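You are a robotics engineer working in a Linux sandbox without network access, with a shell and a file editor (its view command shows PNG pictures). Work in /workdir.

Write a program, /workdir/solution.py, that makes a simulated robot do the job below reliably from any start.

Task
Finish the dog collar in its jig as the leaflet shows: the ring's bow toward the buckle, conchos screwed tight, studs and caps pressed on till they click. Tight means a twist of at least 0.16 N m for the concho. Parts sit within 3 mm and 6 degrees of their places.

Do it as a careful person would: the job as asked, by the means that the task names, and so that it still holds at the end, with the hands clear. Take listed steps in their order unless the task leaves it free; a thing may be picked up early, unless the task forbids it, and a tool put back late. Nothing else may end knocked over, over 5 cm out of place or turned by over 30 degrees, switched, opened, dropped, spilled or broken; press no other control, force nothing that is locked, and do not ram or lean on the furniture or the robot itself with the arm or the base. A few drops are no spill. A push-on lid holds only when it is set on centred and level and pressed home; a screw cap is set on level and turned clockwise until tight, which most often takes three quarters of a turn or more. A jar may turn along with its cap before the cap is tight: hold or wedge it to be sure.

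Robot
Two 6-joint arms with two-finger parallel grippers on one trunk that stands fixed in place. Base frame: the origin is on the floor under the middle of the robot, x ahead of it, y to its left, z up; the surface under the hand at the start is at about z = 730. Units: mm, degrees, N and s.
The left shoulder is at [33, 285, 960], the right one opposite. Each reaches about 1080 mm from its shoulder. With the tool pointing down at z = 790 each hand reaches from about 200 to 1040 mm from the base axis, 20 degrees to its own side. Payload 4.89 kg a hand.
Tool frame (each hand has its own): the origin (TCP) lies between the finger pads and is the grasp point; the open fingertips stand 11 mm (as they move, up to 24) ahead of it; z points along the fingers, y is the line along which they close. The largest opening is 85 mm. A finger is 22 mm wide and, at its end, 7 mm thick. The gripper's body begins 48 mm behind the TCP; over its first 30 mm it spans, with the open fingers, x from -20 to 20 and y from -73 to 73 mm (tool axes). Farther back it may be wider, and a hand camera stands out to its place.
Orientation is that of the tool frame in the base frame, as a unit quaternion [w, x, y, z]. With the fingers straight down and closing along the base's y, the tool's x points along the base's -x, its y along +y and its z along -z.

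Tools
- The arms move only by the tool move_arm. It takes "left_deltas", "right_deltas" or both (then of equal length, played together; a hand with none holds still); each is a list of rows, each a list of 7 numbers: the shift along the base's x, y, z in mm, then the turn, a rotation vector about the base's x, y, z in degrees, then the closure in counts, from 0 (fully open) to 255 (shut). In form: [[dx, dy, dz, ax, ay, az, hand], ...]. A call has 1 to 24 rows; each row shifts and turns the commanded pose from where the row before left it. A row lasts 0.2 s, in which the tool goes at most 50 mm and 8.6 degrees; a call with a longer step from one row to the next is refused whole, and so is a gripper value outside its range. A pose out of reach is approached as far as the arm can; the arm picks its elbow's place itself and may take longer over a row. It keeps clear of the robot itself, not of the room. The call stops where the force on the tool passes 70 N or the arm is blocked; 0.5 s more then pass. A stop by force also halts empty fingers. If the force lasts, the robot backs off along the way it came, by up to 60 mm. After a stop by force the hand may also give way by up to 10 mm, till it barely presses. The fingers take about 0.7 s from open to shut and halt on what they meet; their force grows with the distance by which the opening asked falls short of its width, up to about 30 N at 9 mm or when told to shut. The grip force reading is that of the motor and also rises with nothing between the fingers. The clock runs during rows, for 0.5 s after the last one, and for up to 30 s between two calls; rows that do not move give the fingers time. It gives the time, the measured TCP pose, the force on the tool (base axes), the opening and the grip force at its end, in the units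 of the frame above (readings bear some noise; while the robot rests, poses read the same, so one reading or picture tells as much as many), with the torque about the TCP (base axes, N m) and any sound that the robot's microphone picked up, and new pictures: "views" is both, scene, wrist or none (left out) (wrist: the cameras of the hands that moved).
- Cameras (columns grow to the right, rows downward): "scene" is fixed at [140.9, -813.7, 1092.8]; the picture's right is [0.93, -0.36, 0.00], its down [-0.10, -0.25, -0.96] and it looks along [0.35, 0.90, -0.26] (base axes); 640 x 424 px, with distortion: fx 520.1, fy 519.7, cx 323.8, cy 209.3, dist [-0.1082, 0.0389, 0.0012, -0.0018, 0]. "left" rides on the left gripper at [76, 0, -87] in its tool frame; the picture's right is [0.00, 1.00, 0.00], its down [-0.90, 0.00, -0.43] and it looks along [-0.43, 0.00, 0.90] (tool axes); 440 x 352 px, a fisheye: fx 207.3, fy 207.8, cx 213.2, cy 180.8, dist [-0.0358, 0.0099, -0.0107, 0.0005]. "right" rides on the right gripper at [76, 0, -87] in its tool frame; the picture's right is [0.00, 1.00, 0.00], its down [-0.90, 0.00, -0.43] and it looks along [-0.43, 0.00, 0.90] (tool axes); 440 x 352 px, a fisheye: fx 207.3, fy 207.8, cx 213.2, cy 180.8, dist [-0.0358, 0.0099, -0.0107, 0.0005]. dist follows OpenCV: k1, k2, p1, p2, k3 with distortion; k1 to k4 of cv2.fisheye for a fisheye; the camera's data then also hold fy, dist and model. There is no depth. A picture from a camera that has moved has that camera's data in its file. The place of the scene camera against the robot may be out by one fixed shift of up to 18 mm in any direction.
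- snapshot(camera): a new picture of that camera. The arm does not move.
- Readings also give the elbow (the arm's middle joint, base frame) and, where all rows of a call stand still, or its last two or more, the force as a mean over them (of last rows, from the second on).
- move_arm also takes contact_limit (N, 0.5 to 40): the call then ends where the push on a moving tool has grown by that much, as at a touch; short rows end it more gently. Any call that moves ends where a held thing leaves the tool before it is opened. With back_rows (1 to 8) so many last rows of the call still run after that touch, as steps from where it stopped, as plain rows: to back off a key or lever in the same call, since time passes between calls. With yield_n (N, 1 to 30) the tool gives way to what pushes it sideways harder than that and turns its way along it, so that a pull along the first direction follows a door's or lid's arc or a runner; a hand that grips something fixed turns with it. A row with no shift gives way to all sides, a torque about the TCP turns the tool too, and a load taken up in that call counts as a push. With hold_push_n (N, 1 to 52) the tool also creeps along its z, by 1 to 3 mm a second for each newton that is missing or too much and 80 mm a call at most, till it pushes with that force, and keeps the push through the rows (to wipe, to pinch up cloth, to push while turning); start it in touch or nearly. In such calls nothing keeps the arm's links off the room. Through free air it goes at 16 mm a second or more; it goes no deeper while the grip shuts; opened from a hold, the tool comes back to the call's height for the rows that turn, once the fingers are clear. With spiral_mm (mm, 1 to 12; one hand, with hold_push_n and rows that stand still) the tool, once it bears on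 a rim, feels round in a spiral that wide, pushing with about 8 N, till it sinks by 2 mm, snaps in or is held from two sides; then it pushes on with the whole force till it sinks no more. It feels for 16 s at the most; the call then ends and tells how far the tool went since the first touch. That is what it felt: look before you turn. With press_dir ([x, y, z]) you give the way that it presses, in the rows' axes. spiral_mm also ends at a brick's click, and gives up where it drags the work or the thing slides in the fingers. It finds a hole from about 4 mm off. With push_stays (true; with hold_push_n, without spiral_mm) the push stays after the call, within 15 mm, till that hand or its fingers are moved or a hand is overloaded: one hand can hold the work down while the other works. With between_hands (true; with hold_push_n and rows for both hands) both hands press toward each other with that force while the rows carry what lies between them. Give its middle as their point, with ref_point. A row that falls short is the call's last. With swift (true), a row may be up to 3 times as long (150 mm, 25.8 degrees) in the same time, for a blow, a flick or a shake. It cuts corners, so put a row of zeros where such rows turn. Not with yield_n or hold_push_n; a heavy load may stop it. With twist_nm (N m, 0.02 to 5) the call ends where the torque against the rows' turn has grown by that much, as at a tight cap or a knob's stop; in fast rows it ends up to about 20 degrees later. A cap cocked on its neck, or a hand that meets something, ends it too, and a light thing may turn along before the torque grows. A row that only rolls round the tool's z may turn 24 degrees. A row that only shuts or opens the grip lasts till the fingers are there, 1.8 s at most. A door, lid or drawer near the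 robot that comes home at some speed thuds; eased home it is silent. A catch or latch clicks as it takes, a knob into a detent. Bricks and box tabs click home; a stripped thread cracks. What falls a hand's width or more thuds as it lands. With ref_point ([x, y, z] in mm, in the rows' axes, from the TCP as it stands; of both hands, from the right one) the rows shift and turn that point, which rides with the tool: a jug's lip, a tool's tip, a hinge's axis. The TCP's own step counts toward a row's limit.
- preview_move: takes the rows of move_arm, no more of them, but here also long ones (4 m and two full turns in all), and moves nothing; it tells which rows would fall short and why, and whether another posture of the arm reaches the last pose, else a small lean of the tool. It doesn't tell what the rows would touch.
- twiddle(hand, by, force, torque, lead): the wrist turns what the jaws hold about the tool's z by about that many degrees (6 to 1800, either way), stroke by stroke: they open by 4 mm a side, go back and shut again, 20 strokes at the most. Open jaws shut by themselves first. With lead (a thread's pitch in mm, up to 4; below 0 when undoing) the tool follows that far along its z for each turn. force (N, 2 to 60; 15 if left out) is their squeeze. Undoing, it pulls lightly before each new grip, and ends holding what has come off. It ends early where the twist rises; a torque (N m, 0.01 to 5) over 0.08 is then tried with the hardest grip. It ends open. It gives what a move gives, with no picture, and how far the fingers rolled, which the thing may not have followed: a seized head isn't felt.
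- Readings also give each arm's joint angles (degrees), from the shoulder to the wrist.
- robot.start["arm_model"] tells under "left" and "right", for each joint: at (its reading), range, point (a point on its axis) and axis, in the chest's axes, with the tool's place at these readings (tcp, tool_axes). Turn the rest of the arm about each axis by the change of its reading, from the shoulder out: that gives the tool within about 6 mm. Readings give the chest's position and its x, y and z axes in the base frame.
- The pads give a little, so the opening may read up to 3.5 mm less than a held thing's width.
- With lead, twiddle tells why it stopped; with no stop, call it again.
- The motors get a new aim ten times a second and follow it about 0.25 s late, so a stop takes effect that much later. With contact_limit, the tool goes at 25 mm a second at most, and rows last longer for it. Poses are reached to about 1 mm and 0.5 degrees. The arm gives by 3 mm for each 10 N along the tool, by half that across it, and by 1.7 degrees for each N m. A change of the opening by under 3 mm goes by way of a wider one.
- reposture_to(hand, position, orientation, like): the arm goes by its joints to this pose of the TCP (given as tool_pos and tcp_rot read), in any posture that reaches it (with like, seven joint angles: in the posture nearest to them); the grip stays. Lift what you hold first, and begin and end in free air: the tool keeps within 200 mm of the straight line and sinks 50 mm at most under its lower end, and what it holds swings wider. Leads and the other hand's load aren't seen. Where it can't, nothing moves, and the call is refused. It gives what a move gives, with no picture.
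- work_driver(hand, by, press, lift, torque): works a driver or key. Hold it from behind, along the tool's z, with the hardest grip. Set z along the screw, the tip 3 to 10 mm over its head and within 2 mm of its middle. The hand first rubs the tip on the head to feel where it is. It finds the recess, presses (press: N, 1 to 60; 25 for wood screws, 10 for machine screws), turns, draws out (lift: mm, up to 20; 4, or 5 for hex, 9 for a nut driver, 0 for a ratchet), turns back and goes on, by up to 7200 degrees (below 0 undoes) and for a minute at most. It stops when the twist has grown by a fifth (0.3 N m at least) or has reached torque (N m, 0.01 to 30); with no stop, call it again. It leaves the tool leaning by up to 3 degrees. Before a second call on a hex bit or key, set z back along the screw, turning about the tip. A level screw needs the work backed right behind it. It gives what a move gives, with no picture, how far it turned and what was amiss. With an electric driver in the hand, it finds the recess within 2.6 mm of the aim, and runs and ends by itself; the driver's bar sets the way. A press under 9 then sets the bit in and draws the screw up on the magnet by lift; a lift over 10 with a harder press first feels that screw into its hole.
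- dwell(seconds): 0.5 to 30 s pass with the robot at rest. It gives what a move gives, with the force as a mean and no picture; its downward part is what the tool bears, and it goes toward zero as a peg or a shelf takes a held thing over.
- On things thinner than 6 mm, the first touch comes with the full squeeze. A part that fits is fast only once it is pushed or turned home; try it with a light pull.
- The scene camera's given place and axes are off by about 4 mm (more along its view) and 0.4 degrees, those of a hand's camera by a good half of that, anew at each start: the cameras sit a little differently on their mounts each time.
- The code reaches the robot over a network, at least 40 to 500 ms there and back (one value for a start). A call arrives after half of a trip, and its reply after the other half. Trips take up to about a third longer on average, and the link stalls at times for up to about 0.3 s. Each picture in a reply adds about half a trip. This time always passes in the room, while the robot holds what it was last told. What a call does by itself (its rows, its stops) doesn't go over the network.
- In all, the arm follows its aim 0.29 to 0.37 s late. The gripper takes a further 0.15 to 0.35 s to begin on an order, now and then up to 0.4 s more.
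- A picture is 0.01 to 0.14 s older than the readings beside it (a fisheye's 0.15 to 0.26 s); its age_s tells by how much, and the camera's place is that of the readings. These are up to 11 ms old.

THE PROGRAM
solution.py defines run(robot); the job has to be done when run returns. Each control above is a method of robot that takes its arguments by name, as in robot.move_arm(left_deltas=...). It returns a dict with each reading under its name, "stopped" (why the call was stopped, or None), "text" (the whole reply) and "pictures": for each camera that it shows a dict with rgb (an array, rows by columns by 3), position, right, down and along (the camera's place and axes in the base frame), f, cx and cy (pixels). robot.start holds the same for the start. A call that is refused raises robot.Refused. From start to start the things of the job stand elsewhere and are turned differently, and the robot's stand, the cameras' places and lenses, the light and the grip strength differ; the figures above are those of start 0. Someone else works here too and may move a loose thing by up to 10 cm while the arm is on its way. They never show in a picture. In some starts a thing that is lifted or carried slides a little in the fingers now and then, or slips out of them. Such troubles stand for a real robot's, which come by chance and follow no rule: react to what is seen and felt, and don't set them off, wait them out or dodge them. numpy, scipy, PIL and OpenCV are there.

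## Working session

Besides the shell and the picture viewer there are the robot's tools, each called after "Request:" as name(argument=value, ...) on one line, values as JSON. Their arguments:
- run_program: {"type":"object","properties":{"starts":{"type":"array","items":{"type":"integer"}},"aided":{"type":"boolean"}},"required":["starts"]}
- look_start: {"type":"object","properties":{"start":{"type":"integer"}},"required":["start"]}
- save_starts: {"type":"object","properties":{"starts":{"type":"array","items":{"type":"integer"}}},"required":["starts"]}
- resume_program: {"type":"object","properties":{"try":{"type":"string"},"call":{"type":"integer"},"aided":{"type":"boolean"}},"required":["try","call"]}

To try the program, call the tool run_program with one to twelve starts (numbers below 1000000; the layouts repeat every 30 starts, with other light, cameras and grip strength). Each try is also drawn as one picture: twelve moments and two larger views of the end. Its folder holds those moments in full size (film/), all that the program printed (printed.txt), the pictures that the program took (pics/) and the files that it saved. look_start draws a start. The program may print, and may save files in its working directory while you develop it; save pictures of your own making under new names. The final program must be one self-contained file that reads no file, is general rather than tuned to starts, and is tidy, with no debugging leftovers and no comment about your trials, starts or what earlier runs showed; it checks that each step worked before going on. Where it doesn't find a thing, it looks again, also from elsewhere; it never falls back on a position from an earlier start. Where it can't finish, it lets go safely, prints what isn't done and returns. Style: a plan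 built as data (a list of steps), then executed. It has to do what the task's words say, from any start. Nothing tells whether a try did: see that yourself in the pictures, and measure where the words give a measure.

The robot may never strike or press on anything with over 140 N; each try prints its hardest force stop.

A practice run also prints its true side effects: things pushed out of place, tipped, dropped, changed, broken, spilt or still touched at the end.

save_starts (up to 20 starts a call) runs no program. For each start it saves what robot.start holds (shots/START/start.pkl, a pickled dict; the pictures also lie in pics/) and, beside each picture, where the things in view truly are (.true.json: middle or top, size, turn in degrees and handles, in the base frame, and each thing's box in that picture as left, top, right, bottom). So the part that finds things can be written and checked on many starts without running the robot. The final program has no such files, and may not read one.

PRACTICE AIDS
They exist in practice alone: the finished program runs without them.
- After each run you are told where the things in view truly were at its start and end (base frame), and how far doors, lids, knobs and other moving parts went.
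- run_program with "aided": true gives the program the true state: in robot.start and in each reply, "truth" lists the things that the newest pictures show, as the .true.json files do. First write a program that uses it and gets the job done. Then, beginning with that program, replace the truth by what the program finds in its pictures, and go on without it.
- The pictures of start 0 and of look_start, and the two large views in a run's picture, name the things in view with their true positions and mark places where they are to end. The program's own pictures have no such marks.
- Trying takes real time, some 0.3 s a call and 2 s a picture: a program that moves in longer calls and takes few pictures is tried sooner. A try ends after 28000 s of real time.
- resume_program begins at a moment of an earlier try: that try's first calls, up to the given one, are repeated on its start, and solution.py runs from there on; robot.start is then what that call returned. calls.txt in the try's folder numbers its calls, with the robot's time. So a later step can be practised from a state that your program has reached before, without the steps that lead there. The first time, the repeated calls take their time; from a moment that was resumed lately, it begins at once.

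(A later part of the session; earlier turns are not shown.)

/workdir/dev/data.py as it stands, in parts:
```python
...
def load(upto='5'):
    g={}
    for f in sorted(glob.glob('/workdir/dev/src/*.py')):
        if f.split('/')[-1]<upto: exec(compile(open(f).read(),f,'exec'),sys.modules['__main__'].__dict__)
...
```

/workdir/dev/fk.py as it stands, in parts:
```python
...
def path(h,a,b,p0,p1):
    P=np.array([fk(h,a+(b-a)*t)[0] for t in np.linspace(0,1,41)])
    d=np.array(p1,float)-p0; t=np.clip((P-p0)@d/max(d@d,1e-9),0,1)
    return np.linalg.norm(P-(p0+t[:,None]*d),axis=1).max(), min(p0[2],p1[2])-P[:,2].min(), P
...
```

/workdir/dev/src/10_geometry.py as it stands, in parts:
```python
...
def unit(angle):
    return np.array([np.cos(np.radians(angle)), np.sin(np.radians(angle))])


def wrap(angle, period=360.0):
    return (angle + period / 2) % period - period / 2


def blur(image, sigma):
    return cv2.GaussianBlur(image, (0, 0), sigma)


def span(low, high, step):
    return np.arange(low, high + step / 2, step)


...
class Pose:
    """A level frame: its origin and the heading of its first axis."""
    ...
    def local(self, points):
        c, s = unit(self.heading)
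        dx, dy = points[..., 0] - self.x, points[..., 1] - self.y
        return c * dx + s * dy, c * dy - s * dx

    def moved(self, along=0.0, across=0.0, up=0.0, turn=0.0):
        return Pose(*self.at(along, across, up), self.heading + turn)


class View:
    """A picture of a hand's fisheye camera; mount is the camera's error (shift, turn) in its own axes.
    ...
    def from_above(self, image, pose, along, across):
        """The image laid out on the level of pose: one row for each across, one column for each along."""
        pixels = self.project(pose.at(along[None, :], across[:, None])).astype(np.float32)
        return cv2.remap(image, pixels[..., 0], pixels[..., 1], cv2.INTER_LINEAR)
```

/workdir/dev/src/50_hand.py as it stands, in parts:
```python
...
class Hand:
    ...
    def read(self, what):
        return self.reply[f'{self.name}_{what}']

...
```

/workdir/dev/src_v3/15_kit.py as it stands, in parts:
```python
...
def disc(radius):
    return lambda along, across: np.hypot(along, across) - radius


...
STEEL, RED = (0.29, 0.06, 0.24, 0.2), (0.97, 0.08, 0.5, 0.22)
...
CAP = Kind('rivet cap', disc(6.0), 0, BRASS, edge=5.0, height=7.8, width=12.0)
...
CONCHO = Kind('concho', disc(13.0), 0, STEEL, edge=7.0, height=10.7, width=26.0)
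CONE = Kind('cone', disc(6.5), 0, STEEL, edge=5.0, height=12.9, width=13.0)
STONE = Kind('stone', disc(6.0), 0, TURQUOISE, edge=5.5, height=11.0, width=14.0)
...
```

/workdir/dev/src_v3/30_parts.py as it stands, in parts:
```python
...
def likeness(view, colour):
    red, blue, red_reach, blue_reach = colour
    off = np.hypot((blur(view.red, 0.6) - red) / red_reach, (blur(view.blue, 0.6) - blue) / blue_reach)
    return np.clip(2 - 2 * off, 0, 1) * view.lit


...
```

View /tmp/a.png

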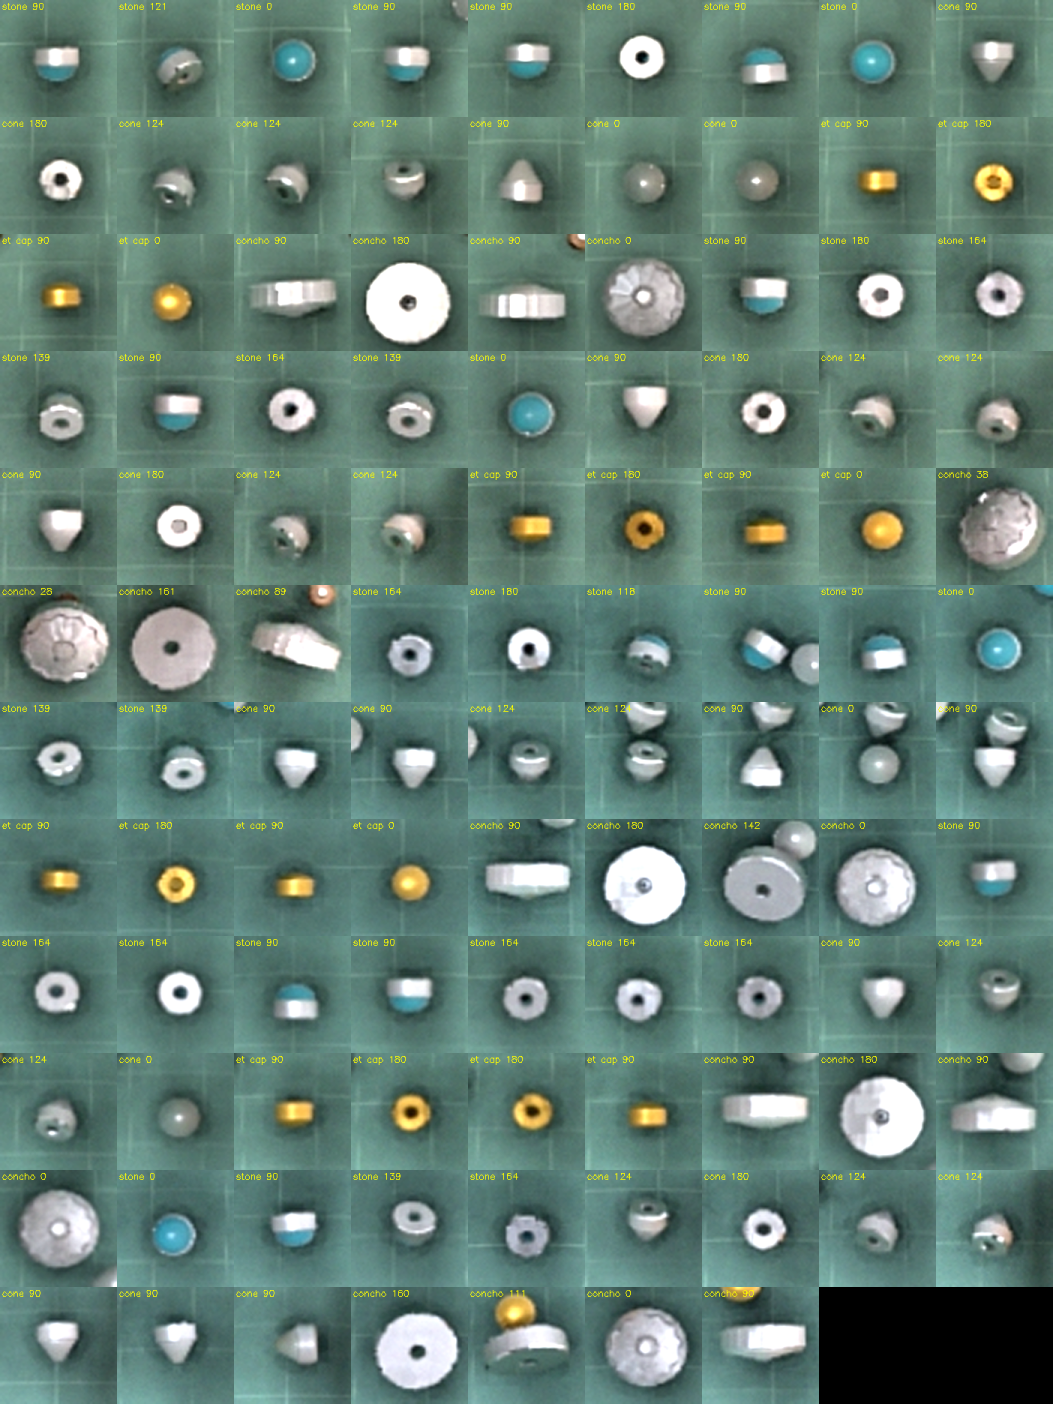

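```bash
cd /workdir; cat > dev/lie.py <<'E'
def side_shape(kind):
    """A round part on its side, with its top toward the first axis."""
    rays = unit(np.arange(0, 360, 10))
    radius, half = kind.width / 2, kind.height / 2
    reach = (np.array([[-half, radius], [kind.edge - half, radius], [half, kind.crown]]) @ [rays[0], np.abs(rays[1])]).max(0)
    return lambda along, across: (np.stack([along, across], -1) @ rays - reach).max(-1)


def best_fit(image, shape, turns, cells):
    """The best score of a shape within a square image, and its column, row and turn."""
    fits = []
    for turn in turns:
        distance = shape(*Pose(0, 0, 0, turn).local(cells))
        inside, around = (distance > -2) & (distance < 0), (distance > 0) & (distance < 2)
        scores = cv2.matchTemplate(image, (inside / inside.sum() - around / around.sum()).astype(np.float32), cv2.TM_CCORR)
        _, best, _, where = cv2.minMaxLoc(scores)
        fits.append((best, *where, turn))
    return max(fits)


def features(view, kind, pose):
    radius = kind.width / 2
    level = pose.moved(up=6)
    window = span(-radius - 9, radius + 9, 0.5)
    cells = np.stack(np.meshgrid(window[12:-12], window[12:-12]), -1)
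    like = np.maximum(likeness(view, kind.colour), likeness(view, STEEL) * (kind is STONE))
    body = view.from_above(like, level, window, window)
    flat = best_fit(body, disc(radius), [0], cells)
    side = best_fit(body, side_shape(kind), range(0, 360, 10), cells)
    centre = level.moved(flat[1] / 2 - 6, flat[2] / 2 - 6)
    near = span(-10, 10, 0.5)
    bright = view.from_above(blur(view.light + view.blue, 0.5), centre, near, near)
    pit = cv2.morphologyEx(bright, cv2.MORPH_BLACKHAT, cv2.getStructuringElement(cv2.MORPH_ELLIPSE, (13, 13)))
    pit = blur(pit, 2) * (np.hypot(*np.meshgrid(near, near)) < 5)
    _, depth, _, where = cv2.minMaxLoc(pit)
    return flat[0], side[0], depth, centre, level.moved(side[1] / 2 - 6, side[2] / 2 - 6, turn=side[3]), centre.moved(*near[list(where)])
E
cat > dev/c7.py <<'E'
import pickle, numpy as np, cv2, sys, re, glob, os
exec(''.join(open(f).read() for f in sorted(glob.glob('/workdir/dev/src/*.py'))))
K={'stone':STONE,'cone':CONE,'rivet cap':CAP,'concho':CONCHO}
def samples():
    if os.path.exists('/tmp/lies.pkl'): return pickle.load(open('/tmp/lies.pkl','rb'))
    out=[]
    for run in sorted(glob.glob('/workdir/runs/02[67]*')):
        S=pickle.load(open(run+'/shots.pkl','rb'))
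        for l in open(run+'/log.txt'):
            m=re.search(r'# calibrate \[\[(.*?)\] (\S+)',l)
            if m: mount=np.array(m.group(1).split(),float); top=float(m.group(2))
            m=re.search(r'PIC(\d+)',l)
            if m: pic=int(m.group(1))
            m=re.search(r'# STATE (.*?) \d+ tilt (\d+) yaw \S+ \[(\S+) (\S+)',l)
            if m: out.append((m.group(1),int(m.group(2)),(float(m.group(3))+.7,float(m.group(4)),top),mount,S[pic][2]))
    pickle.dump(out,open('/tmp/lies.pkl','wb')); return out
if __name__=='__main__':
    exec(open('/workdir/dev/lie.py').read())
    for k,c in ((CAP,3.5),(CONE,1.5),(STONE,3),(CONCHO,3)): object.__setattr__(k,'crown',c)
    rows=[]
    for i,(name,tilt,xyz,mount,pic) in enumerate(samples()):
        v=View(pic,mount); f,s,d,c,sp,h=features(v,K[name],Pose(*xyz,90))
        off=c.xy-h.xy
        rows.append((name,tilt,'%d: f%.2f s%.2f d%.2f off%.1f dirs %d %d'%(i,f,s,d,np.linalg.norm(off),wrap(sp.heading),np.degrees(np.arctan2(off[1],off[0])))))
    for r in sorted(rows): print(*r)
E
python3 dev/c7.py | column -c 200
```

```text
bash: column: command not found
```

```bash
cd /workdir; ls; ls dev dev/src; wc -l dev/src/*; cat dev/build.sh
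```

```text
dev
pics
runs
shots
solution.py
start0
dev:
S0.pkl
base.py
build.sh
c1.py
c2.py
c3.py
c4.py
c5.py
c6.py
c7.py
cal.pkl
cal0L.npy
collect.py
collect2.py
data.py
exp.py
exp2.py
exp3.py
exp4.py
fk.py
fk2.py
h1.py
h2.py
h3.py
h4.py
k1.py
k2.py
lg.py
lie.py
sc.py
seen.py
sheet.py
src
src_v1
src_v2
src_v3
st.sh
t1.py
t2.py
t3.py
t4.py
t5.py
t6.py
t7.py
tail.py
v1.py
v2.py
v3.py
v4.py
v5.py
v6.py

dev/src:
05_head.py
10_geometry.py
15_kit.py
20_mat.py
30_parts.py
40_strap.py
50_hand.py
60_job.py
   11 dev/src/05_head.py
  107 dev/src/10_geometry.py
   50 dev/src/15_kit.py
   82 dev/src/20_mat.py
   84 dev/src/30_parts.py
   37 dev/src/40_strap.py
  248 dev/src/50_hand.py
  525 dev/src/60_job.py
 1144 total
#!/bin/bash
cd /workdir/dev
if [ "$1" = final ]; then cat src/*.py | grep -v '^ *note(' > ../solution.py; else cat src/*.py tail.py $1 > ../solution.py; fi
python3 -m py_compile ../solution.py && wc -l ../solution.py; rm -rf ../__pycache__
```

```bash
cd /workdir; cat dev/src/05*.py dev/src/1*.py dev/src/2*.py
```

```text
from contextlib import suppress
from dataclasses import dataclass, replace

import cv2
import numpy as np
from scipy.ndimage import gaussian_filter1d, map_coordinates, maximum_filter1d, minimum_filter1d
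from scipy.optimize import least_squares, linear_sum_assignment
from scipy.spatial.transform import Rotation

MAT_TOP = 745.0
MAT_SIZE = np.array([700.0, 300.0])

# ---------------------------------------------------------------- geometry

DOWN = np.diag([-1.0, 1.0, -1.0])


def unit(angle):
    return np.array([np.cos(np.radians(angle)), np.sin(np.radians(angle))])


def wrap(angle, period=360.0):
    return (angle + period / 2) % period - period / 2


def blur(image, sigma):
    return cv2.GaussianBlur(image, (0, 0), sigma)


def span(low, high, step):
    return np.arange(low, high + step / 2, step)


def tool_axes(yaw, lean=(0, 0)):
    """Fingers down and turned by yaw about the vertical; the hand leans sideways, and away from its camera."""
    return Rotation.from_euler('xyz', [*lean, yaw], degrees=True).as_matrix() @ DOWN


@dataclass
class Pose:
    """A level frame: its origin and the heading of its first axis."""
    x: float
    y: float
    z: float
    heading: float = 0.0

    @property
    def xy(self):
        return np.array([self.x, self.y])

    def at(self, along=0.0, across=0.0, up=0.0):
        along, across, up = np.broadcast_arrays(along, across, up)
        c, s = unit(self.heading)
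        return np.stack([self.x + c * along - s * across, self.y + s * along + c * across, self.z + up], -1)

    def local(self, points):
        c, s = unit(self.heading)
        dx, dy = points[..., 0] - self.x, points[..., 1] - self.y
        return c * dx + s * dy, c * dy - s * dx

    def moved(self, along=0.0, across=0.0, up=0.0, turn=0.0):
        return Pose(*self.at(along, across, up), self.heading + turn)


class View:
    """A picture of a hand's fisheye camera; mount is the camera's error (shift, turn) in its own axes.

    Colours are log ratios to green, counted from the mat's colour, so that light and cast drop out.
    """

    def __init__(self, picture, mount=np.zeros(6)):
        self.picture = picture
        log = np.log(np.asarray(picture['rgb'], np.float32) + 6)
        self.light = log[..., 1]
        red, blue = log[..., 0] - self.light, log[..., 2] - self.light
        self.lit = (blur(log.max(-1), 1) > np.log(36)).astype(np.float32)
        green = (blur(red + blue, 1.5) < -0.2) & (blur(red, 1.5) < -0.1) & (self.light > np.log(45))
        tint = [np.median(c[green]) for c in (red, blue)] if green.sum() > 500 else [-0.27, -0.1]
        self.red, self.blue = red - np.float32(tint[0]), blue - np.float32(tint[1])
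        self.mat = (np.hypot(blur(self.red, 1), blur(self.blue, 1)) < 0.1) * self.lit
        u, _, vt = np.linalg.svd(np.column_stack([picture['right'], picture['down'], picture['along']]))
        self.given_axes = u @ vt
        self.focal = np.array([picture['f'], picture['fy']])
        self.centre = np.array([picture['cx'], picture['cy']])
        self.set_mount(mount)

    def set_mount(self, mount):
        self.position = np.asarray(self.picture['position']) + self.given_axes @ mount[:3]
        self.axes = self.given_axes @ Rotation.from_rotvec(mount[3:6], degrees=True).as_matrix()

    def _bend(self, angle):
        k, a2 = self.picture['dist'], angle * angle
        return 1 + a2 * (k[0] + a2 * (k[1] + a2 * (k[2] + a2 * k[3])))

    def project(self, points):
        p = (np.asarray(points) - self.position) @ self.axes
        radius = np.hypot(p[..., 0], p[..., 1]) + 1e-9
        angle = np.minimum(np.arctan2(radius, p[..., 2]), 1.4)
        return self.centre + self.focal * p[..., :2] * (angle * self._bend(angle) / radius)[..., None]

    def on_level(self, pixels, z):
        d = (np.asarray(pixels) - self.centre) / self.focal
        bent = np.hypot(d[..., 0], d[..., 1]) + 1e-9
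        angle = bent
        for _ in range(6):
            angle = bent / self._bend(angle)
        rays = np.concatenate([d * (np.sin(angle) / bent)[..., None], np.cos(angle)[..., None]], -1) @ self.axes.T
        return self.position + rays * ((z - self.position[2]) / rays[..., 2])[..., None]

    def sample(self, image, points):
        pixels = self.project(points)
        return map_coordinates(image, [pixels[..., 1], pixels[..., 0]], order=1, cval=0.0)

    def from_above(self, image, pose, along, across):
        """The image laid out on the level of pose: one row for each across, one column for each along."""
        pixels = self.project(pose.at(along[None, :], across[:, None])).astype(np.float32)
        return cv2.remap(image, pixels[..., 0], pixels[..., 1], cv2.INTER_LINEAR)


# ---------------------------------------------------------------- the kit
# Shapes are distances from a part's edge (below 0 inside), with the first axis toward the buckle.


def disc(radius):
    return lambda along, across: np.hypot(along, across) - radius


def keeper_shape(along, across):
    return np.hypot(np.maximum(np.abs(along) - 15.0, 0), across) - 10.0


def ring_shape(along, across):
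    """The origin is the middle of the bar."""
    to_bow = np.abs(np.hypot(np.maximum(along - 16.3, 0), across) - 15.7)
    to_bar = np.hypot(along, np.maximum(np.abs(across) - 15.7, 0))
    return np.where(along > 0, np.minimum(to_bow, to_bar), to_bar) - 2.2


@dataclass(frozen=True)
class Kind:
    name: str
    shape: object
    period: int        # the least turn that leaves it looking the same; 0 for a round one
    colour: tuple      # red, blue, and how far from each it may look
    edge: float        # its visible edge over its underside
    height: float
    width: float       # between the fingers
    middle: float = 0  # along it, from its origin


STEEL, RED = (0.29, 0.06, 0.24, 0.2), (0.97, 0.08, 0.5, 0.22)
BRASS, TURQUOISE = (0.5, -0.6, 0.36, 0.36), (-0.48, 0.15, 0.45, 0.45)
RING = Kind('ring', ring_shape, 360, STEEL, edge=2.2, height=4.4, width=35.8, middle=14.0)
KEEPER = Kind('keeper', keeper_shape, 180, RED, edge=3.0, height=8.0, width=20.0)
CAP = Kind('rivet cap', disc(6.0), 0, BRASS, edge=5.0, height=7.8, width=12.0)
ROSETTE = Kind('rosette', disc(17.0), 0, RED, edge=3.0, height=3.0, width=34.0)
CONCHO = Kind('concho', disc(13.0), 0, STEEL, edge=7.0, height=10.7, width=26.0)
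CONE = Kind('cone', disc(6.5), 0, STEEL, edge=5.0, height=12.9, width=13.0)
STONE = Kind('stone', disc(6.0), 0, TURQUOISE, edge=5.5, height=11.0, width=14.0)
POST = Kind('post', disc(1.9), 0, STEEL, edge=0.0, height=0.0, width=3.8)
KINDS = (RING, KEEPER, CAP, ROSETTE, CONCHO, CONE, STONE)

PEDESTAL = 8.0         # over the mat
STRAP_TOP = 16.8       # over the mat
SEAM = 16.5            # from the strap's centre line
POSTS = {225.5: 7.5, 194.5: 7.5, 100: 8.5, 0: 8.5, -100: 8.5,  # place along the strap: height over it
         **{place: 4.2 for place in (164, 136, 64, 36, -36, -64, -136, -164)}}
JIG_SIZE = (628.0, 65.0)

# ---------------------------------------------------------------- the mat, and the cameras' mounts

GRID_PITCH = 25.0


def largest_box(mask, pose, along, across):
    """The rectangle round the largest patch of a mask: its pose (long side first), length and width."""
    contours = cv2.findContours(mask.astype(np.uint8), cv2.RETR_EXTERNAL, cv2.CHAIN_APPROX_SIMPLE)[0]
    if not contours:
        return None, 0.0, 0.0
    (column, row), size, turn = cv2.minAreaRect(max(contours, key=cv2.contourArea))
    step = along[1] - along[0]
    turn = wrap(turn + (0 if size[0] > size[1] else 90), 180)
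    return pose.moved(along[0] + column * step, across[0] + row * step, turn=turn), max(size) * step, min(size) * step


def find_mat(view, top):
    """The mat's rough pose and the half lengths of its sides, from a picture of the whole bench."""
    level, along, across = Pose(450, 0, top, 90), span(-700, 700, 2), span(-450, 350, 2)
    mask = (view.from_above(view.mat, level, along, across) > 0.5).astype(np.uint8)
    mask = cv2.morphologyEx(mask, cv2.MORPH_OPEN, np.ones((3, 3)))
    mat, length, width = largest_box(cv2.morphologyEx(mask, cv2.MORPH_CLOSE, np.ones((15, 15))), level, along, across)
    return mat if abs(length - MAT_SIZE[0]) < 40 and abs(width - MAT_SIZE[1]) < 30 else None


def grid_marks(view, mat):
    """Points on the mat's grid lines, as rows of pixel column, pixel row and the axis that the line crosses."""
    ridge = view.light - blur(view.light, 2.5)
    clear = cv2.erode(view.mat, np.ones((5, 5)))
    marks = []
    for axis in (0, 1):
        frame = mat.moved(turn=90 * axis)
        middle = frame.local(view.position)
        half = MAT_SIZE / 2 - 18 if axis == 0 else MAT_SIZE[::-1] / 2 - 18
        along, across = (span(max(-h, m - 170), min(h, m + 170), step) for h, m, step in zip(half, middle, (0.25, 1.0)))
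        if min(len(along), len(across)) < 20:
            continue
        strips = len(across) // 20
        flat = [view.from_above(image, frame, along, across[:strips * 20]).reshape(strips, 20, -1) for image in (ridge, clear)]
        profile, seen = gaussian_filter1d(flat[0].mean(1), 1.5), flat[1].min(1) > 0.9
        peak = (profile == maximum_filter1d(profile, 81)) & (profile > 0.008) & (minimum_filter1d(seen, 13, mode='constant') > 0)
        for strip, k in zip(*np.nonzero(peak)):
            before, top, after = profile[strip, k - 1:k + 2]
            place = along[k] + 0.125 * (before - after) / (before - 2 * top + after - 1e-9)
            marks.append([*view.project(frame.at(place, across[strip * 20] + 9.5)), axis])
    return np.array(marks).reshape(-1, 3)


def calibrate(views, mat):
    """The mount under which the grid looks the same in all the views, the mat's height, and the scatter left."""
    marks = [grid_marks(view, mat) for view in views]
    if min(map(len, marks)) < 20:
        return None, None, np.inf
    axis = np.concatenate(marks)[:, 2].astype(int)

    def places(x):
        grid = Pose(mat.x, mat.y, x[6], x[7])
        for view in views:
            view.set_mount(x[:6])
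        along, across = grid.local(np.concatenate([v.on_level(m[:, :2], grid.z) for v, m in zip(views, marks)]))
        return np.where(axis == 0, along, across)

    def misfit(x):
        return np.append(wrap(places(x) - x[8:10][axis], GRID_PITCH), [*x[:3] / 30, *x[3:6] / 3])

    def scatter(x):
        found = places(x)
        return np.append(found - (np.bincount(line, weight * found) / np.bincount(line, weight))[line], [*x[:3] / 30, *x[3:6] / 3])

    x = np.array([0, 0, 0, 0, 0, 0, mat.z, mat.heading, 0, 0])
    phase = np.exp(2j * np.pi * places(x) / GRID_PITCH)
    x[8:10] = [np.angle(phase[axis == a].sum()) * GRID_PITCH / (2 * np.pi) for a in (0, 1)]
    for scale in (3.0, 1.0):
        x = least_squares(misfit, x, loss='cauchy', f_scale=scale, xtol=1e-4).x
    line = np.unique(2 * np.round((places(x) - x[8:10][axis]) / GRID_PITCH) + axis, return_inverse=True)[1]
    error, x = misfit(x)[:-6], x[:8]
    for scale in (1.0, 0.4, 0.3):
        weight = 1 / (1 + (error / scale) ** 2) ** 2
        x = least_squares(lambda x: scatter(x) * np.append(np.sqrt(weight), np.ones(6)), x).x
        error = scatter(x)[:-6]
    return x[:6], x[6], float(np.median(np.abs(error)))
```

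```bash
cd /workdir; cat dev/src/3*.py dev/src/4*.py dev/src/5*.py
```

```text
# ---------------------------------------------------------------- finding parts


@dataclass
class Sighting:
    kind: Kind
    pose: Pose         # of its underside
    score: float

    @property
    def middle(self):
        return self.pose.at(self.kind.middle)[:2]

    def discs(self, radius):
        """Rows of x, y and radius that cover it."""
        return [[*self.pose.at(self.kind.middle + along)[:2], radius] for along in ((-15, 0, 15) if self.kind.period else (0,))]


def likeness(view, colour):
    red, blue, red_reach, blue_reach = colour
    off = np.hypot((blur(view.red, 0.6) - red) / red_reach, (blur(view.blue, 0.6) - blue) / blue_reach)
    return np.clip(2 - 2 * off, 0, 1) * view.lit


def match(view, kind, area, half_length, half_width, least=0.4):
    """Parts of one kind that lie on the level of area and within it, best first, to about a millimetre."""
    reach = 40 if kind.period else int(kind.width / 2) + 8
    along, across = span(-half_length - reach, half_length + reach, 1), span(-half_width - reach, half_width + reach, 1)
    image = view.from_above(likeness(view, kind.colour), area.moved(up=kind.edge), along, across)
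    cells = np.stack(np.meshgrid(span(-reach, reach, 1), span(-reach, reach, 1)), -1)
    turns = np.arange(0, kind.period or 1, 6)
    scores = []
    for turn in turns:
        distance = kind.shape(*Pose(0, 0, 0, turn).local(cells))
        inside, around = distance < -0.5, (distance > 2.5) & (distance < 6)
        kernel = inside / inside.sum() - 2 * around / around.sum()
        scores.append(cv2.matchTemplate(image, kernel.astype(np.float32), cv2.TM_CCORR))
    best, turn = np.max(scores, 0), turns[np.argmax(scores, 0)]
    peaks = zip(*np.nonzero((best == cv2.dilate(best, np.ones((2 * int(kind.width * 0.4) + 1,) * 2))) & (best > least)))
    found = [Sighting(kind, area.moved(j - half_length, i - half_width, turn=turn[i, j]), best[i, j]) for i, j in peaks]
    return apart(found)


def apart(sightings):
    """The best sighting of each thing, best first."""
    kept = []
    for new in sorted(sightings, key=lambda s: -s.score):
        if all(np.linalg.norm(old.middle - new.middle) > (old.kind.width + new.kind.width) / 2 - 2 for old in kept):
            kept.append(new)
    return kept


def outline(shape, middle):
    """Points round a shape's outer edge and the normals there."""
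    rays = unit(np.arange(0, 360, 6.0) + 3).T
    middle = np.array([middle, 0.0])
    radii = span(0, 30, 0.05)
    inside = shape(*np.moveaxis(middle + rays[:, None] * radii[:, None], -1, 0)) < 0
    points = middle + rays * (inside * radii).max(1)[:, None]
    normals = np.stack([shape(*(points + d).T) - shape(*(points - d).T) for d in 0.1 * np.eye(2)], -1)
    return points, normals / np.linalg.norm(normals, axis=1)[:, None]


def fit_edge(view, kind, pose, reach=2.0):
    """Lay a shape on the nearest colour edges. Gives its pose, or None where the edges don't bear it out."""
    points, normals = outline(kind.shape, kind.middle)
    offsets = span(-reach, reach, 0.1)
    lever = (points[:, 0] * normals[:, 1] - points[:, 1] * normals[:, 0]) * np.radians(1) * bool(kind.period)
    effect = np.column_stack([normals, lever, np.ones(len(points))])
    for _ in range(3):
        lines = pose.at(*np.moveaxis(points[:, None] + normals[:, None] * offsets[:, None], -1, 0))
        slope = np.hypot(*(gaussian_filter1d(view.sample(c, lines), 4, order=1, mode='nearest') for c in (view.red, view.blue)))
        edges = offsets[slope.argmax(1)]
        fit = least_squares(lambda x: np.append(effect @ x - edges, 0.01 * x), np.zeros(4), loss='cauchy', f_scale=0.3)
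        pose = pose.moved(fit.x[0], fit.x[1], turn=fit.x[2])
    return pose if np.mean(np.abs(fit.fun[:-4]) < 0.5) > 0.55 and abs(fit.x[3]) < 1.3 else None


def pinpoint(view, sighting):
    """The exact pose of a part that lies right under the camera."""
    kind = sighting.kind
    pose = fit_edge(view, kind, sighting.pose.moved(up=kind.edge))
    return pose and pose.moved(up=-kind.edge)

# ---------------------------------------------------------------- finding the strap


def find_strap(view, mat):
    """The rough pose of the strap's top at its middle post, heading for the buckle, from a picture of the bench."""
    level = mat.moved(up=STRAP_TOP)
    along, across = (span(-half, half, 2) for half in MAT_SIZE / 2)
    red, blue = (view.from_above(c, level, along, across) for c in (view.red, view.blue))
    tan = cv2.morphologyEx(((red > 0.35) & (blue < -0.08)).astype(np.uint8), cv2.MORPH_CLOSE, np.ones((5, 5)))
    jig, length, width = largest_box(cv2.morphologyEx(tan, cv2.MORPH_OPEN, np.ones((5, 5))), level, along, across)
    if abs(length - JIG_SIZE[0]) > 25 or abs(width - JIG_SIZE[1]) > 20:
        return None
    steel = [view.from_above(view.blue, jig.moved(turn=turn), span(265, 305, 1), span(-22, 22, 1)).mean() for turn in (0, 180)]
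    return jig.moved(turn=180 * np.argmax(steel)).moved(-3.5)


def fit_strap(view, strap, place, posts):
    """The strap's exact pose at a place along it, by its seams and by those bare posts that are named."""
    pale = blur(view.red, 3) - blur(view.red, 0.6)
    spot = strap.moved(place)
    stretch = span(max(-55, -260 - place), min(55, 250 - place), 1)[:, None]
    shifts, turns = np.meshgrid(span(-14, 14, 0.25), span(-5, 5, 0.2))
    across = (shifts[..., None] + np.tan(np.radians(turns))[..., None] * stretch.T)[..., None] + [-SEAM, SEAM]
    seams = view.sample(pale, spot.at(stretch, across)).mean(2).min(2)
    best = np.unravel_index(seams.argmax(), seams.shape)
    spot = spot.moved(across=shifts[best], turn=turns[best])
    slides = span(-13, 13, 0.25)
    dots = np.min([view.sample(pale, spot.at(p - place + slides, 0, POSTS[p] - 1)) for p in posts], 0)
    if seams.max() < 0.025 or dots.max() < 0.05:
        return None
    spot = spot.moved(slides[dots.argmax()])
    tops = [fit_edge(view, POST, spot.moved(p - place, up=POSTS[p] - 1), reach=1.4) for p in posts]
    if not all(tops):
        return None
    errors = [np.subtract(spot.local(top.xy), [p - place, 0]) for p, top in zip(posts, tops)]
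    return spot.moved(*np.mean(errors, 0)).moved(-place)

# ---------------------------------------------------------------- arms

CAMERA_OUT = 76.0
TRAVEL = 70.0          # the TCP over the mat, between places and for close looks

# The wrist has two postures: the plain one reaches far, the flipped one reaches close to the arm's base.
# Each of these is for the left arm, by posture: plain, then flipped.
REACH = ((298, 870), (195, 590))
JOINTS = ([10, -5, 0, 112, 107, 90, -80], [-25, 10, 0, 115, -56, -90, 65])
FLIP_STANDS = (((440, 200, 1020), (380, 440, 920)), ((400, 120, 1040), (320, 400, 900)), ((440, 400, 920), (440, 400, 920)))


class Trouble(Exception):
    """A step did not work out."""


def fingertip_reach(opening):
    """How far the fingertips stand ahead of the TCP."""
    return np.sqrt(57.5 ** 2 - (opening / 2 - 5.7) ** 2) - 33.17


def closure(opening):
    return float(np.interp(opening, [0, 8.1, 18, 28, 38.6, 48.8, 58.7, 72, 85], [255, 230, 200, 170, 140, 110, 80, 40, 0]))


class Hand:
    """One arm. Moves are queued as rows, which are steps from the commanded pose, so it keeps track of that."""

    def __init__(self, robot, name):
        self.robot, self.name = robot, name
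        self.side = 1 if name == 'left' else -1
        self.reply = robot.start
        self.mount, self.calibrated = np.zeros(6), False
        self.camera = np.array([CAMERA_OUT, 0, 0])
        self.flipped = False
        self.grip = closure(self.opening)
        self.holding = None
        self.touched = False
        self.heard = ''
        self.yaw = 0.0
        self.rows = []
        self._aim_at_reading()
        self.yaw_at_reading = self.yaw

    # readings

    def read(self, what):
        return self.reply[f'{self.name}_{what}']

    @property
    def position(self):
        return np.array(self.read('tool_pos'), float)

    @property
    def axes(self):
        w, x, y, z = self.read('tcp_rot')
        return Rotation.from_quat([x, y, z, w]).as_matrix()

    @property
    def opening(self):
        return self.read('gripper_width')

    @property
    def force(self):
        return np.array(self.reply.get(f'{self.name}_mean force', self.read('ft_force')), float)

    @property
    def twist(self):
        """The torque against a clockwise turn."""
        return self.read('torque')[2]

    @property
    def wrist_turn(self):
        """The last joint, counted the same way round as the yaw."""
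        return self.side * self.read('joint angles')[6]

    def point(self, in_tool):
        return self.position + self.axes @ in_tool

    def _aim_at_reading(self):
        self.aim, self.aim_axes = self.position, self.axes
        *lean, yaw = Rotation.from_matrix(self.axes @ DOWN).as_euler('xyz', degrees=True)
        self.yaw += wrap(yaw - self.yaw)
        self.lean = 5 * np.round(np.divide(lean, 5))
        self.readings = 1

    # queueing

    def _row(self, position, axes):
        turn = Rotation.from_matrix(axes @ self.aim_axes.T).as_rotvec(degrees=True)
        self.rows.append([*map(float, position - self.aim), *map(float, turn), self.grip])
        self.aim, self.aim_axes = position, axes

    def to(self, xy=None, z=None, yaw=None, lean=None, step=None):
        """A straight move: in even rows of the length step, or else eased, as the arm then ends nearer its aim."""
        start, yaw0, lean0 = self.aim, self.yaw, self.lean
        shift = np.array([*(start[:2] if xy is None else xy[:2]), start[2] if z is None else z]) - start
        self.yaw, self.lean = yaw0 if yaw is None else yaw, lean0 if lean is None else np.array(lean)
        askew = Rotation.from_matrix(self.aim_axes @ tool_axes(yaw0, lean0).T).as_rotvec()
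        angle = abs(self.yaw - yaw0) + np.linalg.norm(self.lean - lean0) + np.degrees(np.linalg.norm(askew))
        length = np.linalg.norm(shift)
        count = int(np.ceil(max(1, angle / 8.4, length / step if step else max(length / 25.5, np.sqrt(length / 2.2)))))
        for k in np.arange(1, count + 1) / count:
            gone = k if step else k ** 3 * (10 - 15 * k + 6 * k * k)
            axes = tool_axes(yaw0 + k * (self.yaw - yaw0), lean0 + k * (self.lean - lean0))
            self._row(start + gone * shift, Rotation.from_rotvec(askew * (1 - k)).as_matrix() @ axes)
        return self

    def lead(self, in_tool, point, yaw, lean=(0, 0)):
        """A straight move that brings this point of the tool to a point of the room."""
        end = point - tool_axes(yaw, lean) @ in_tool
        return self.to(end, end[2], yaw, lean)

    def roll(self, by, step=23.5):
        """A turn about the tool's own axis, anticlockwise as seen from above."""
        count = int(np.ceil(abs(by) / step))
        for _ in range(count):
            self._row(self.aim, self.aim_axes @ Rotation.from_euler('z', -by / count, degrees=True).as_matrix())
        self.yaw += by
        return self

    def wait(self, rows=1):
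        for _ in range(rows):
            self._row(self.aim, self.aim_axes)
        return self

    def jaws(self, opening):
        """The opening for the rows queued from here on."""
        self.grip = closure(opening)
        return self

    def let_go(self):
        self.holding = None
        return self.jaws(self.opening + 9).wait()

    def drop_rows(self):
        if self.rows:
            self.rows, self.yaw = [], self.yaw_at_reading
            self._aim_at_reading()

    def rise(self, z):
        return self.to(z=z) if self.aim[2] < z - 3 else self

    def within_range(self, yaw):
        """That yaw, give or take whole turns, which leaves the last joint farthest from its stops."""
        turn = self.wrist_turn + self.yaw - self.yaw_at_reading
        return self.yaw + wrap(turn + yaw - self.yaw) - turn

    # acting

    def go(self, **options):
        """Play the queued rows, the last call with these options. Tells whether one of the options stopped it."""
        rows, self.rows = self.rows, []
        while rows:
            first = len(rows) - 24 if 24 < len(rows) <= 48 else 24
            batch, rows = rows[:first], rows[first:]
            self.reply = self.robot.move_arm(**{f'{self.name}_deltas': batch}, **({} if rows else options))
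            self.heard += self.reply.get('heard') or ''
            if self.reply['stopped']:
                break
        stopped = self.reply['stopped']
        touched = bool(stopped) and 'changed by' in stopped
        strayed = not stopped and np.linalg.norm(self.position - self.aim) > 5 + np.linalg.norm(self.force)
        askew = np.degrees(Rotation.from_matrix(self.axes @ self.aim_axes.T).magnitude())
        if touched:
            self.aim = np.array([*self.aim[:2], self.position[2] - self.force[2] / 2.7])
        elif stopped or strayed or askew > 1.8:
            self._aim_at_reading()
            note('resync', askew) if not stopped else 0
        elif np.linalg.norm(self.force) < 1.5:
            self.readings = min(self.readings + 1, 10)
            self.aim = self.aim + (self.position - self.aim) / self.readings
        self.yaw_at_reading = self.yaw
        if self.holding and self.opening < self.holding.kind.width - 6:
            name, self.holding = self.holding.kind.name, None
            raise Trouble(f'the {name} slipped out of the fingers')
        if strayed or stopped and (rows or not touched and 'torque grew' not in stopped):
            raise Trouble(f'the {self.name} arm did not get there: {stopped or "out of reach"}')
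        return bool(stopped)

    def feel_down(self, in_tool, height, force, step=1.2):
        """Straight down until this point of the tool is at a height or meets a force; gives the height it got to."""
        if self.rows:
            self.wait().go()
        self.touched = self.to(z=height - (self.aim_axes @ in_tool)[2], step=step).wait().go(contact_limit=force)
        return self.point(in_tool)[2]

    def look(self):
        """Play the queued rows and take a picture once the hand is at rest."""
        self.wait(2).go(views='wrist')
        picture = self.reply['pictures'].get(self.name) or self.robot.snapshot(camera=self.name)['pictures'][self.name]
        view = View(picture, self.mount)
        self.camera = self.axes.T @ (view.position - self.position)
        return view

    def settle(self, in_tool, goal, within):
        """Play the queued rows, then nudge the hand until this point of the tool is at a goal: x, y and perhaps z."""
        if self.rows:
            self.wait().go()
        for _ in range(3):
            miss = np.append(goal - self.point(in_tool)[:len(goal)], 0)[:3]
            if np.hypot(*miss[:2]) < within and abs(miss[2]) < 0.8:
                break
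            aim = self.aim + 0.7 * miss
            self.to(aim, aim[2]).wait().go()

    # postures

    def reaches(self, xy, flipped):
        own, other = (np.linalg.norm(xy - [60, 420 * side]) for side in (self.side, -self.side))
        return REACH[flipped][0] < own < REACH[flipped][1] and other > 315

    def yaw_across(self, heading):
        """The yaw at which the fingers close across a heading, with the camera toward the hand's own side."""
        return -90 * self.side + wrap(heading + 90 * self.side, 180)

    def look_yaws(self, xy, heading, flipped):
        """The yaws, best first, at which the camera can be brought right over a spot."""
        yaws = self.yaw_across(heading) + np.array([0, 180, 90 * self.side])
        return [yaw for yaw in yaws if self.reaches(xy + CAMERA_OUT * unit(yaw), flipped)]

    def wrists_for(self, xy, heading):
        """The postures in which the hand can both look down at a spot and work on it."""
        return [flipped for flipped in (False, True) if self.reaches(xy, flipped) and self.look_yaws(xy, heading, flipped)]

    def set_wrist(self, flipped):
        for stands in FLIP_STANDS:
            if flipped == self.flipped:
                return
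            start, end = (np.multiply(stands[posture], [1.0, self.side, 1.0]) for posture in (self.flipped, flipped))
            yaw = self.within_range(-90 * self.side)
            self.to(start, start[2], yaw).go()
            x, y, z, w = map(float, Rotation.from_matrix(tool_axes(yaw)).as_quat())
            try:
                self.reply = self.robot.reposture_to(hand=self.name, position=end.tolist(), orientation=[w, x, y, z], like=JOINTS[flipped])
            except self.robot.Refused:
                note('REFUSED', stands)
                continue
            self.flipped = self.read('joint angles')[5] < 0
            self._aim_at_reading()
            self.yaw_at_reading = self.yaw
        if flipped != self.flipped:
            raise Trouble(f'the {self.name} wrist could not be turned over')

    def park(self):
        self.set_wrist(False)
        self.to([450, 480 * self.side], 1100).go()
```

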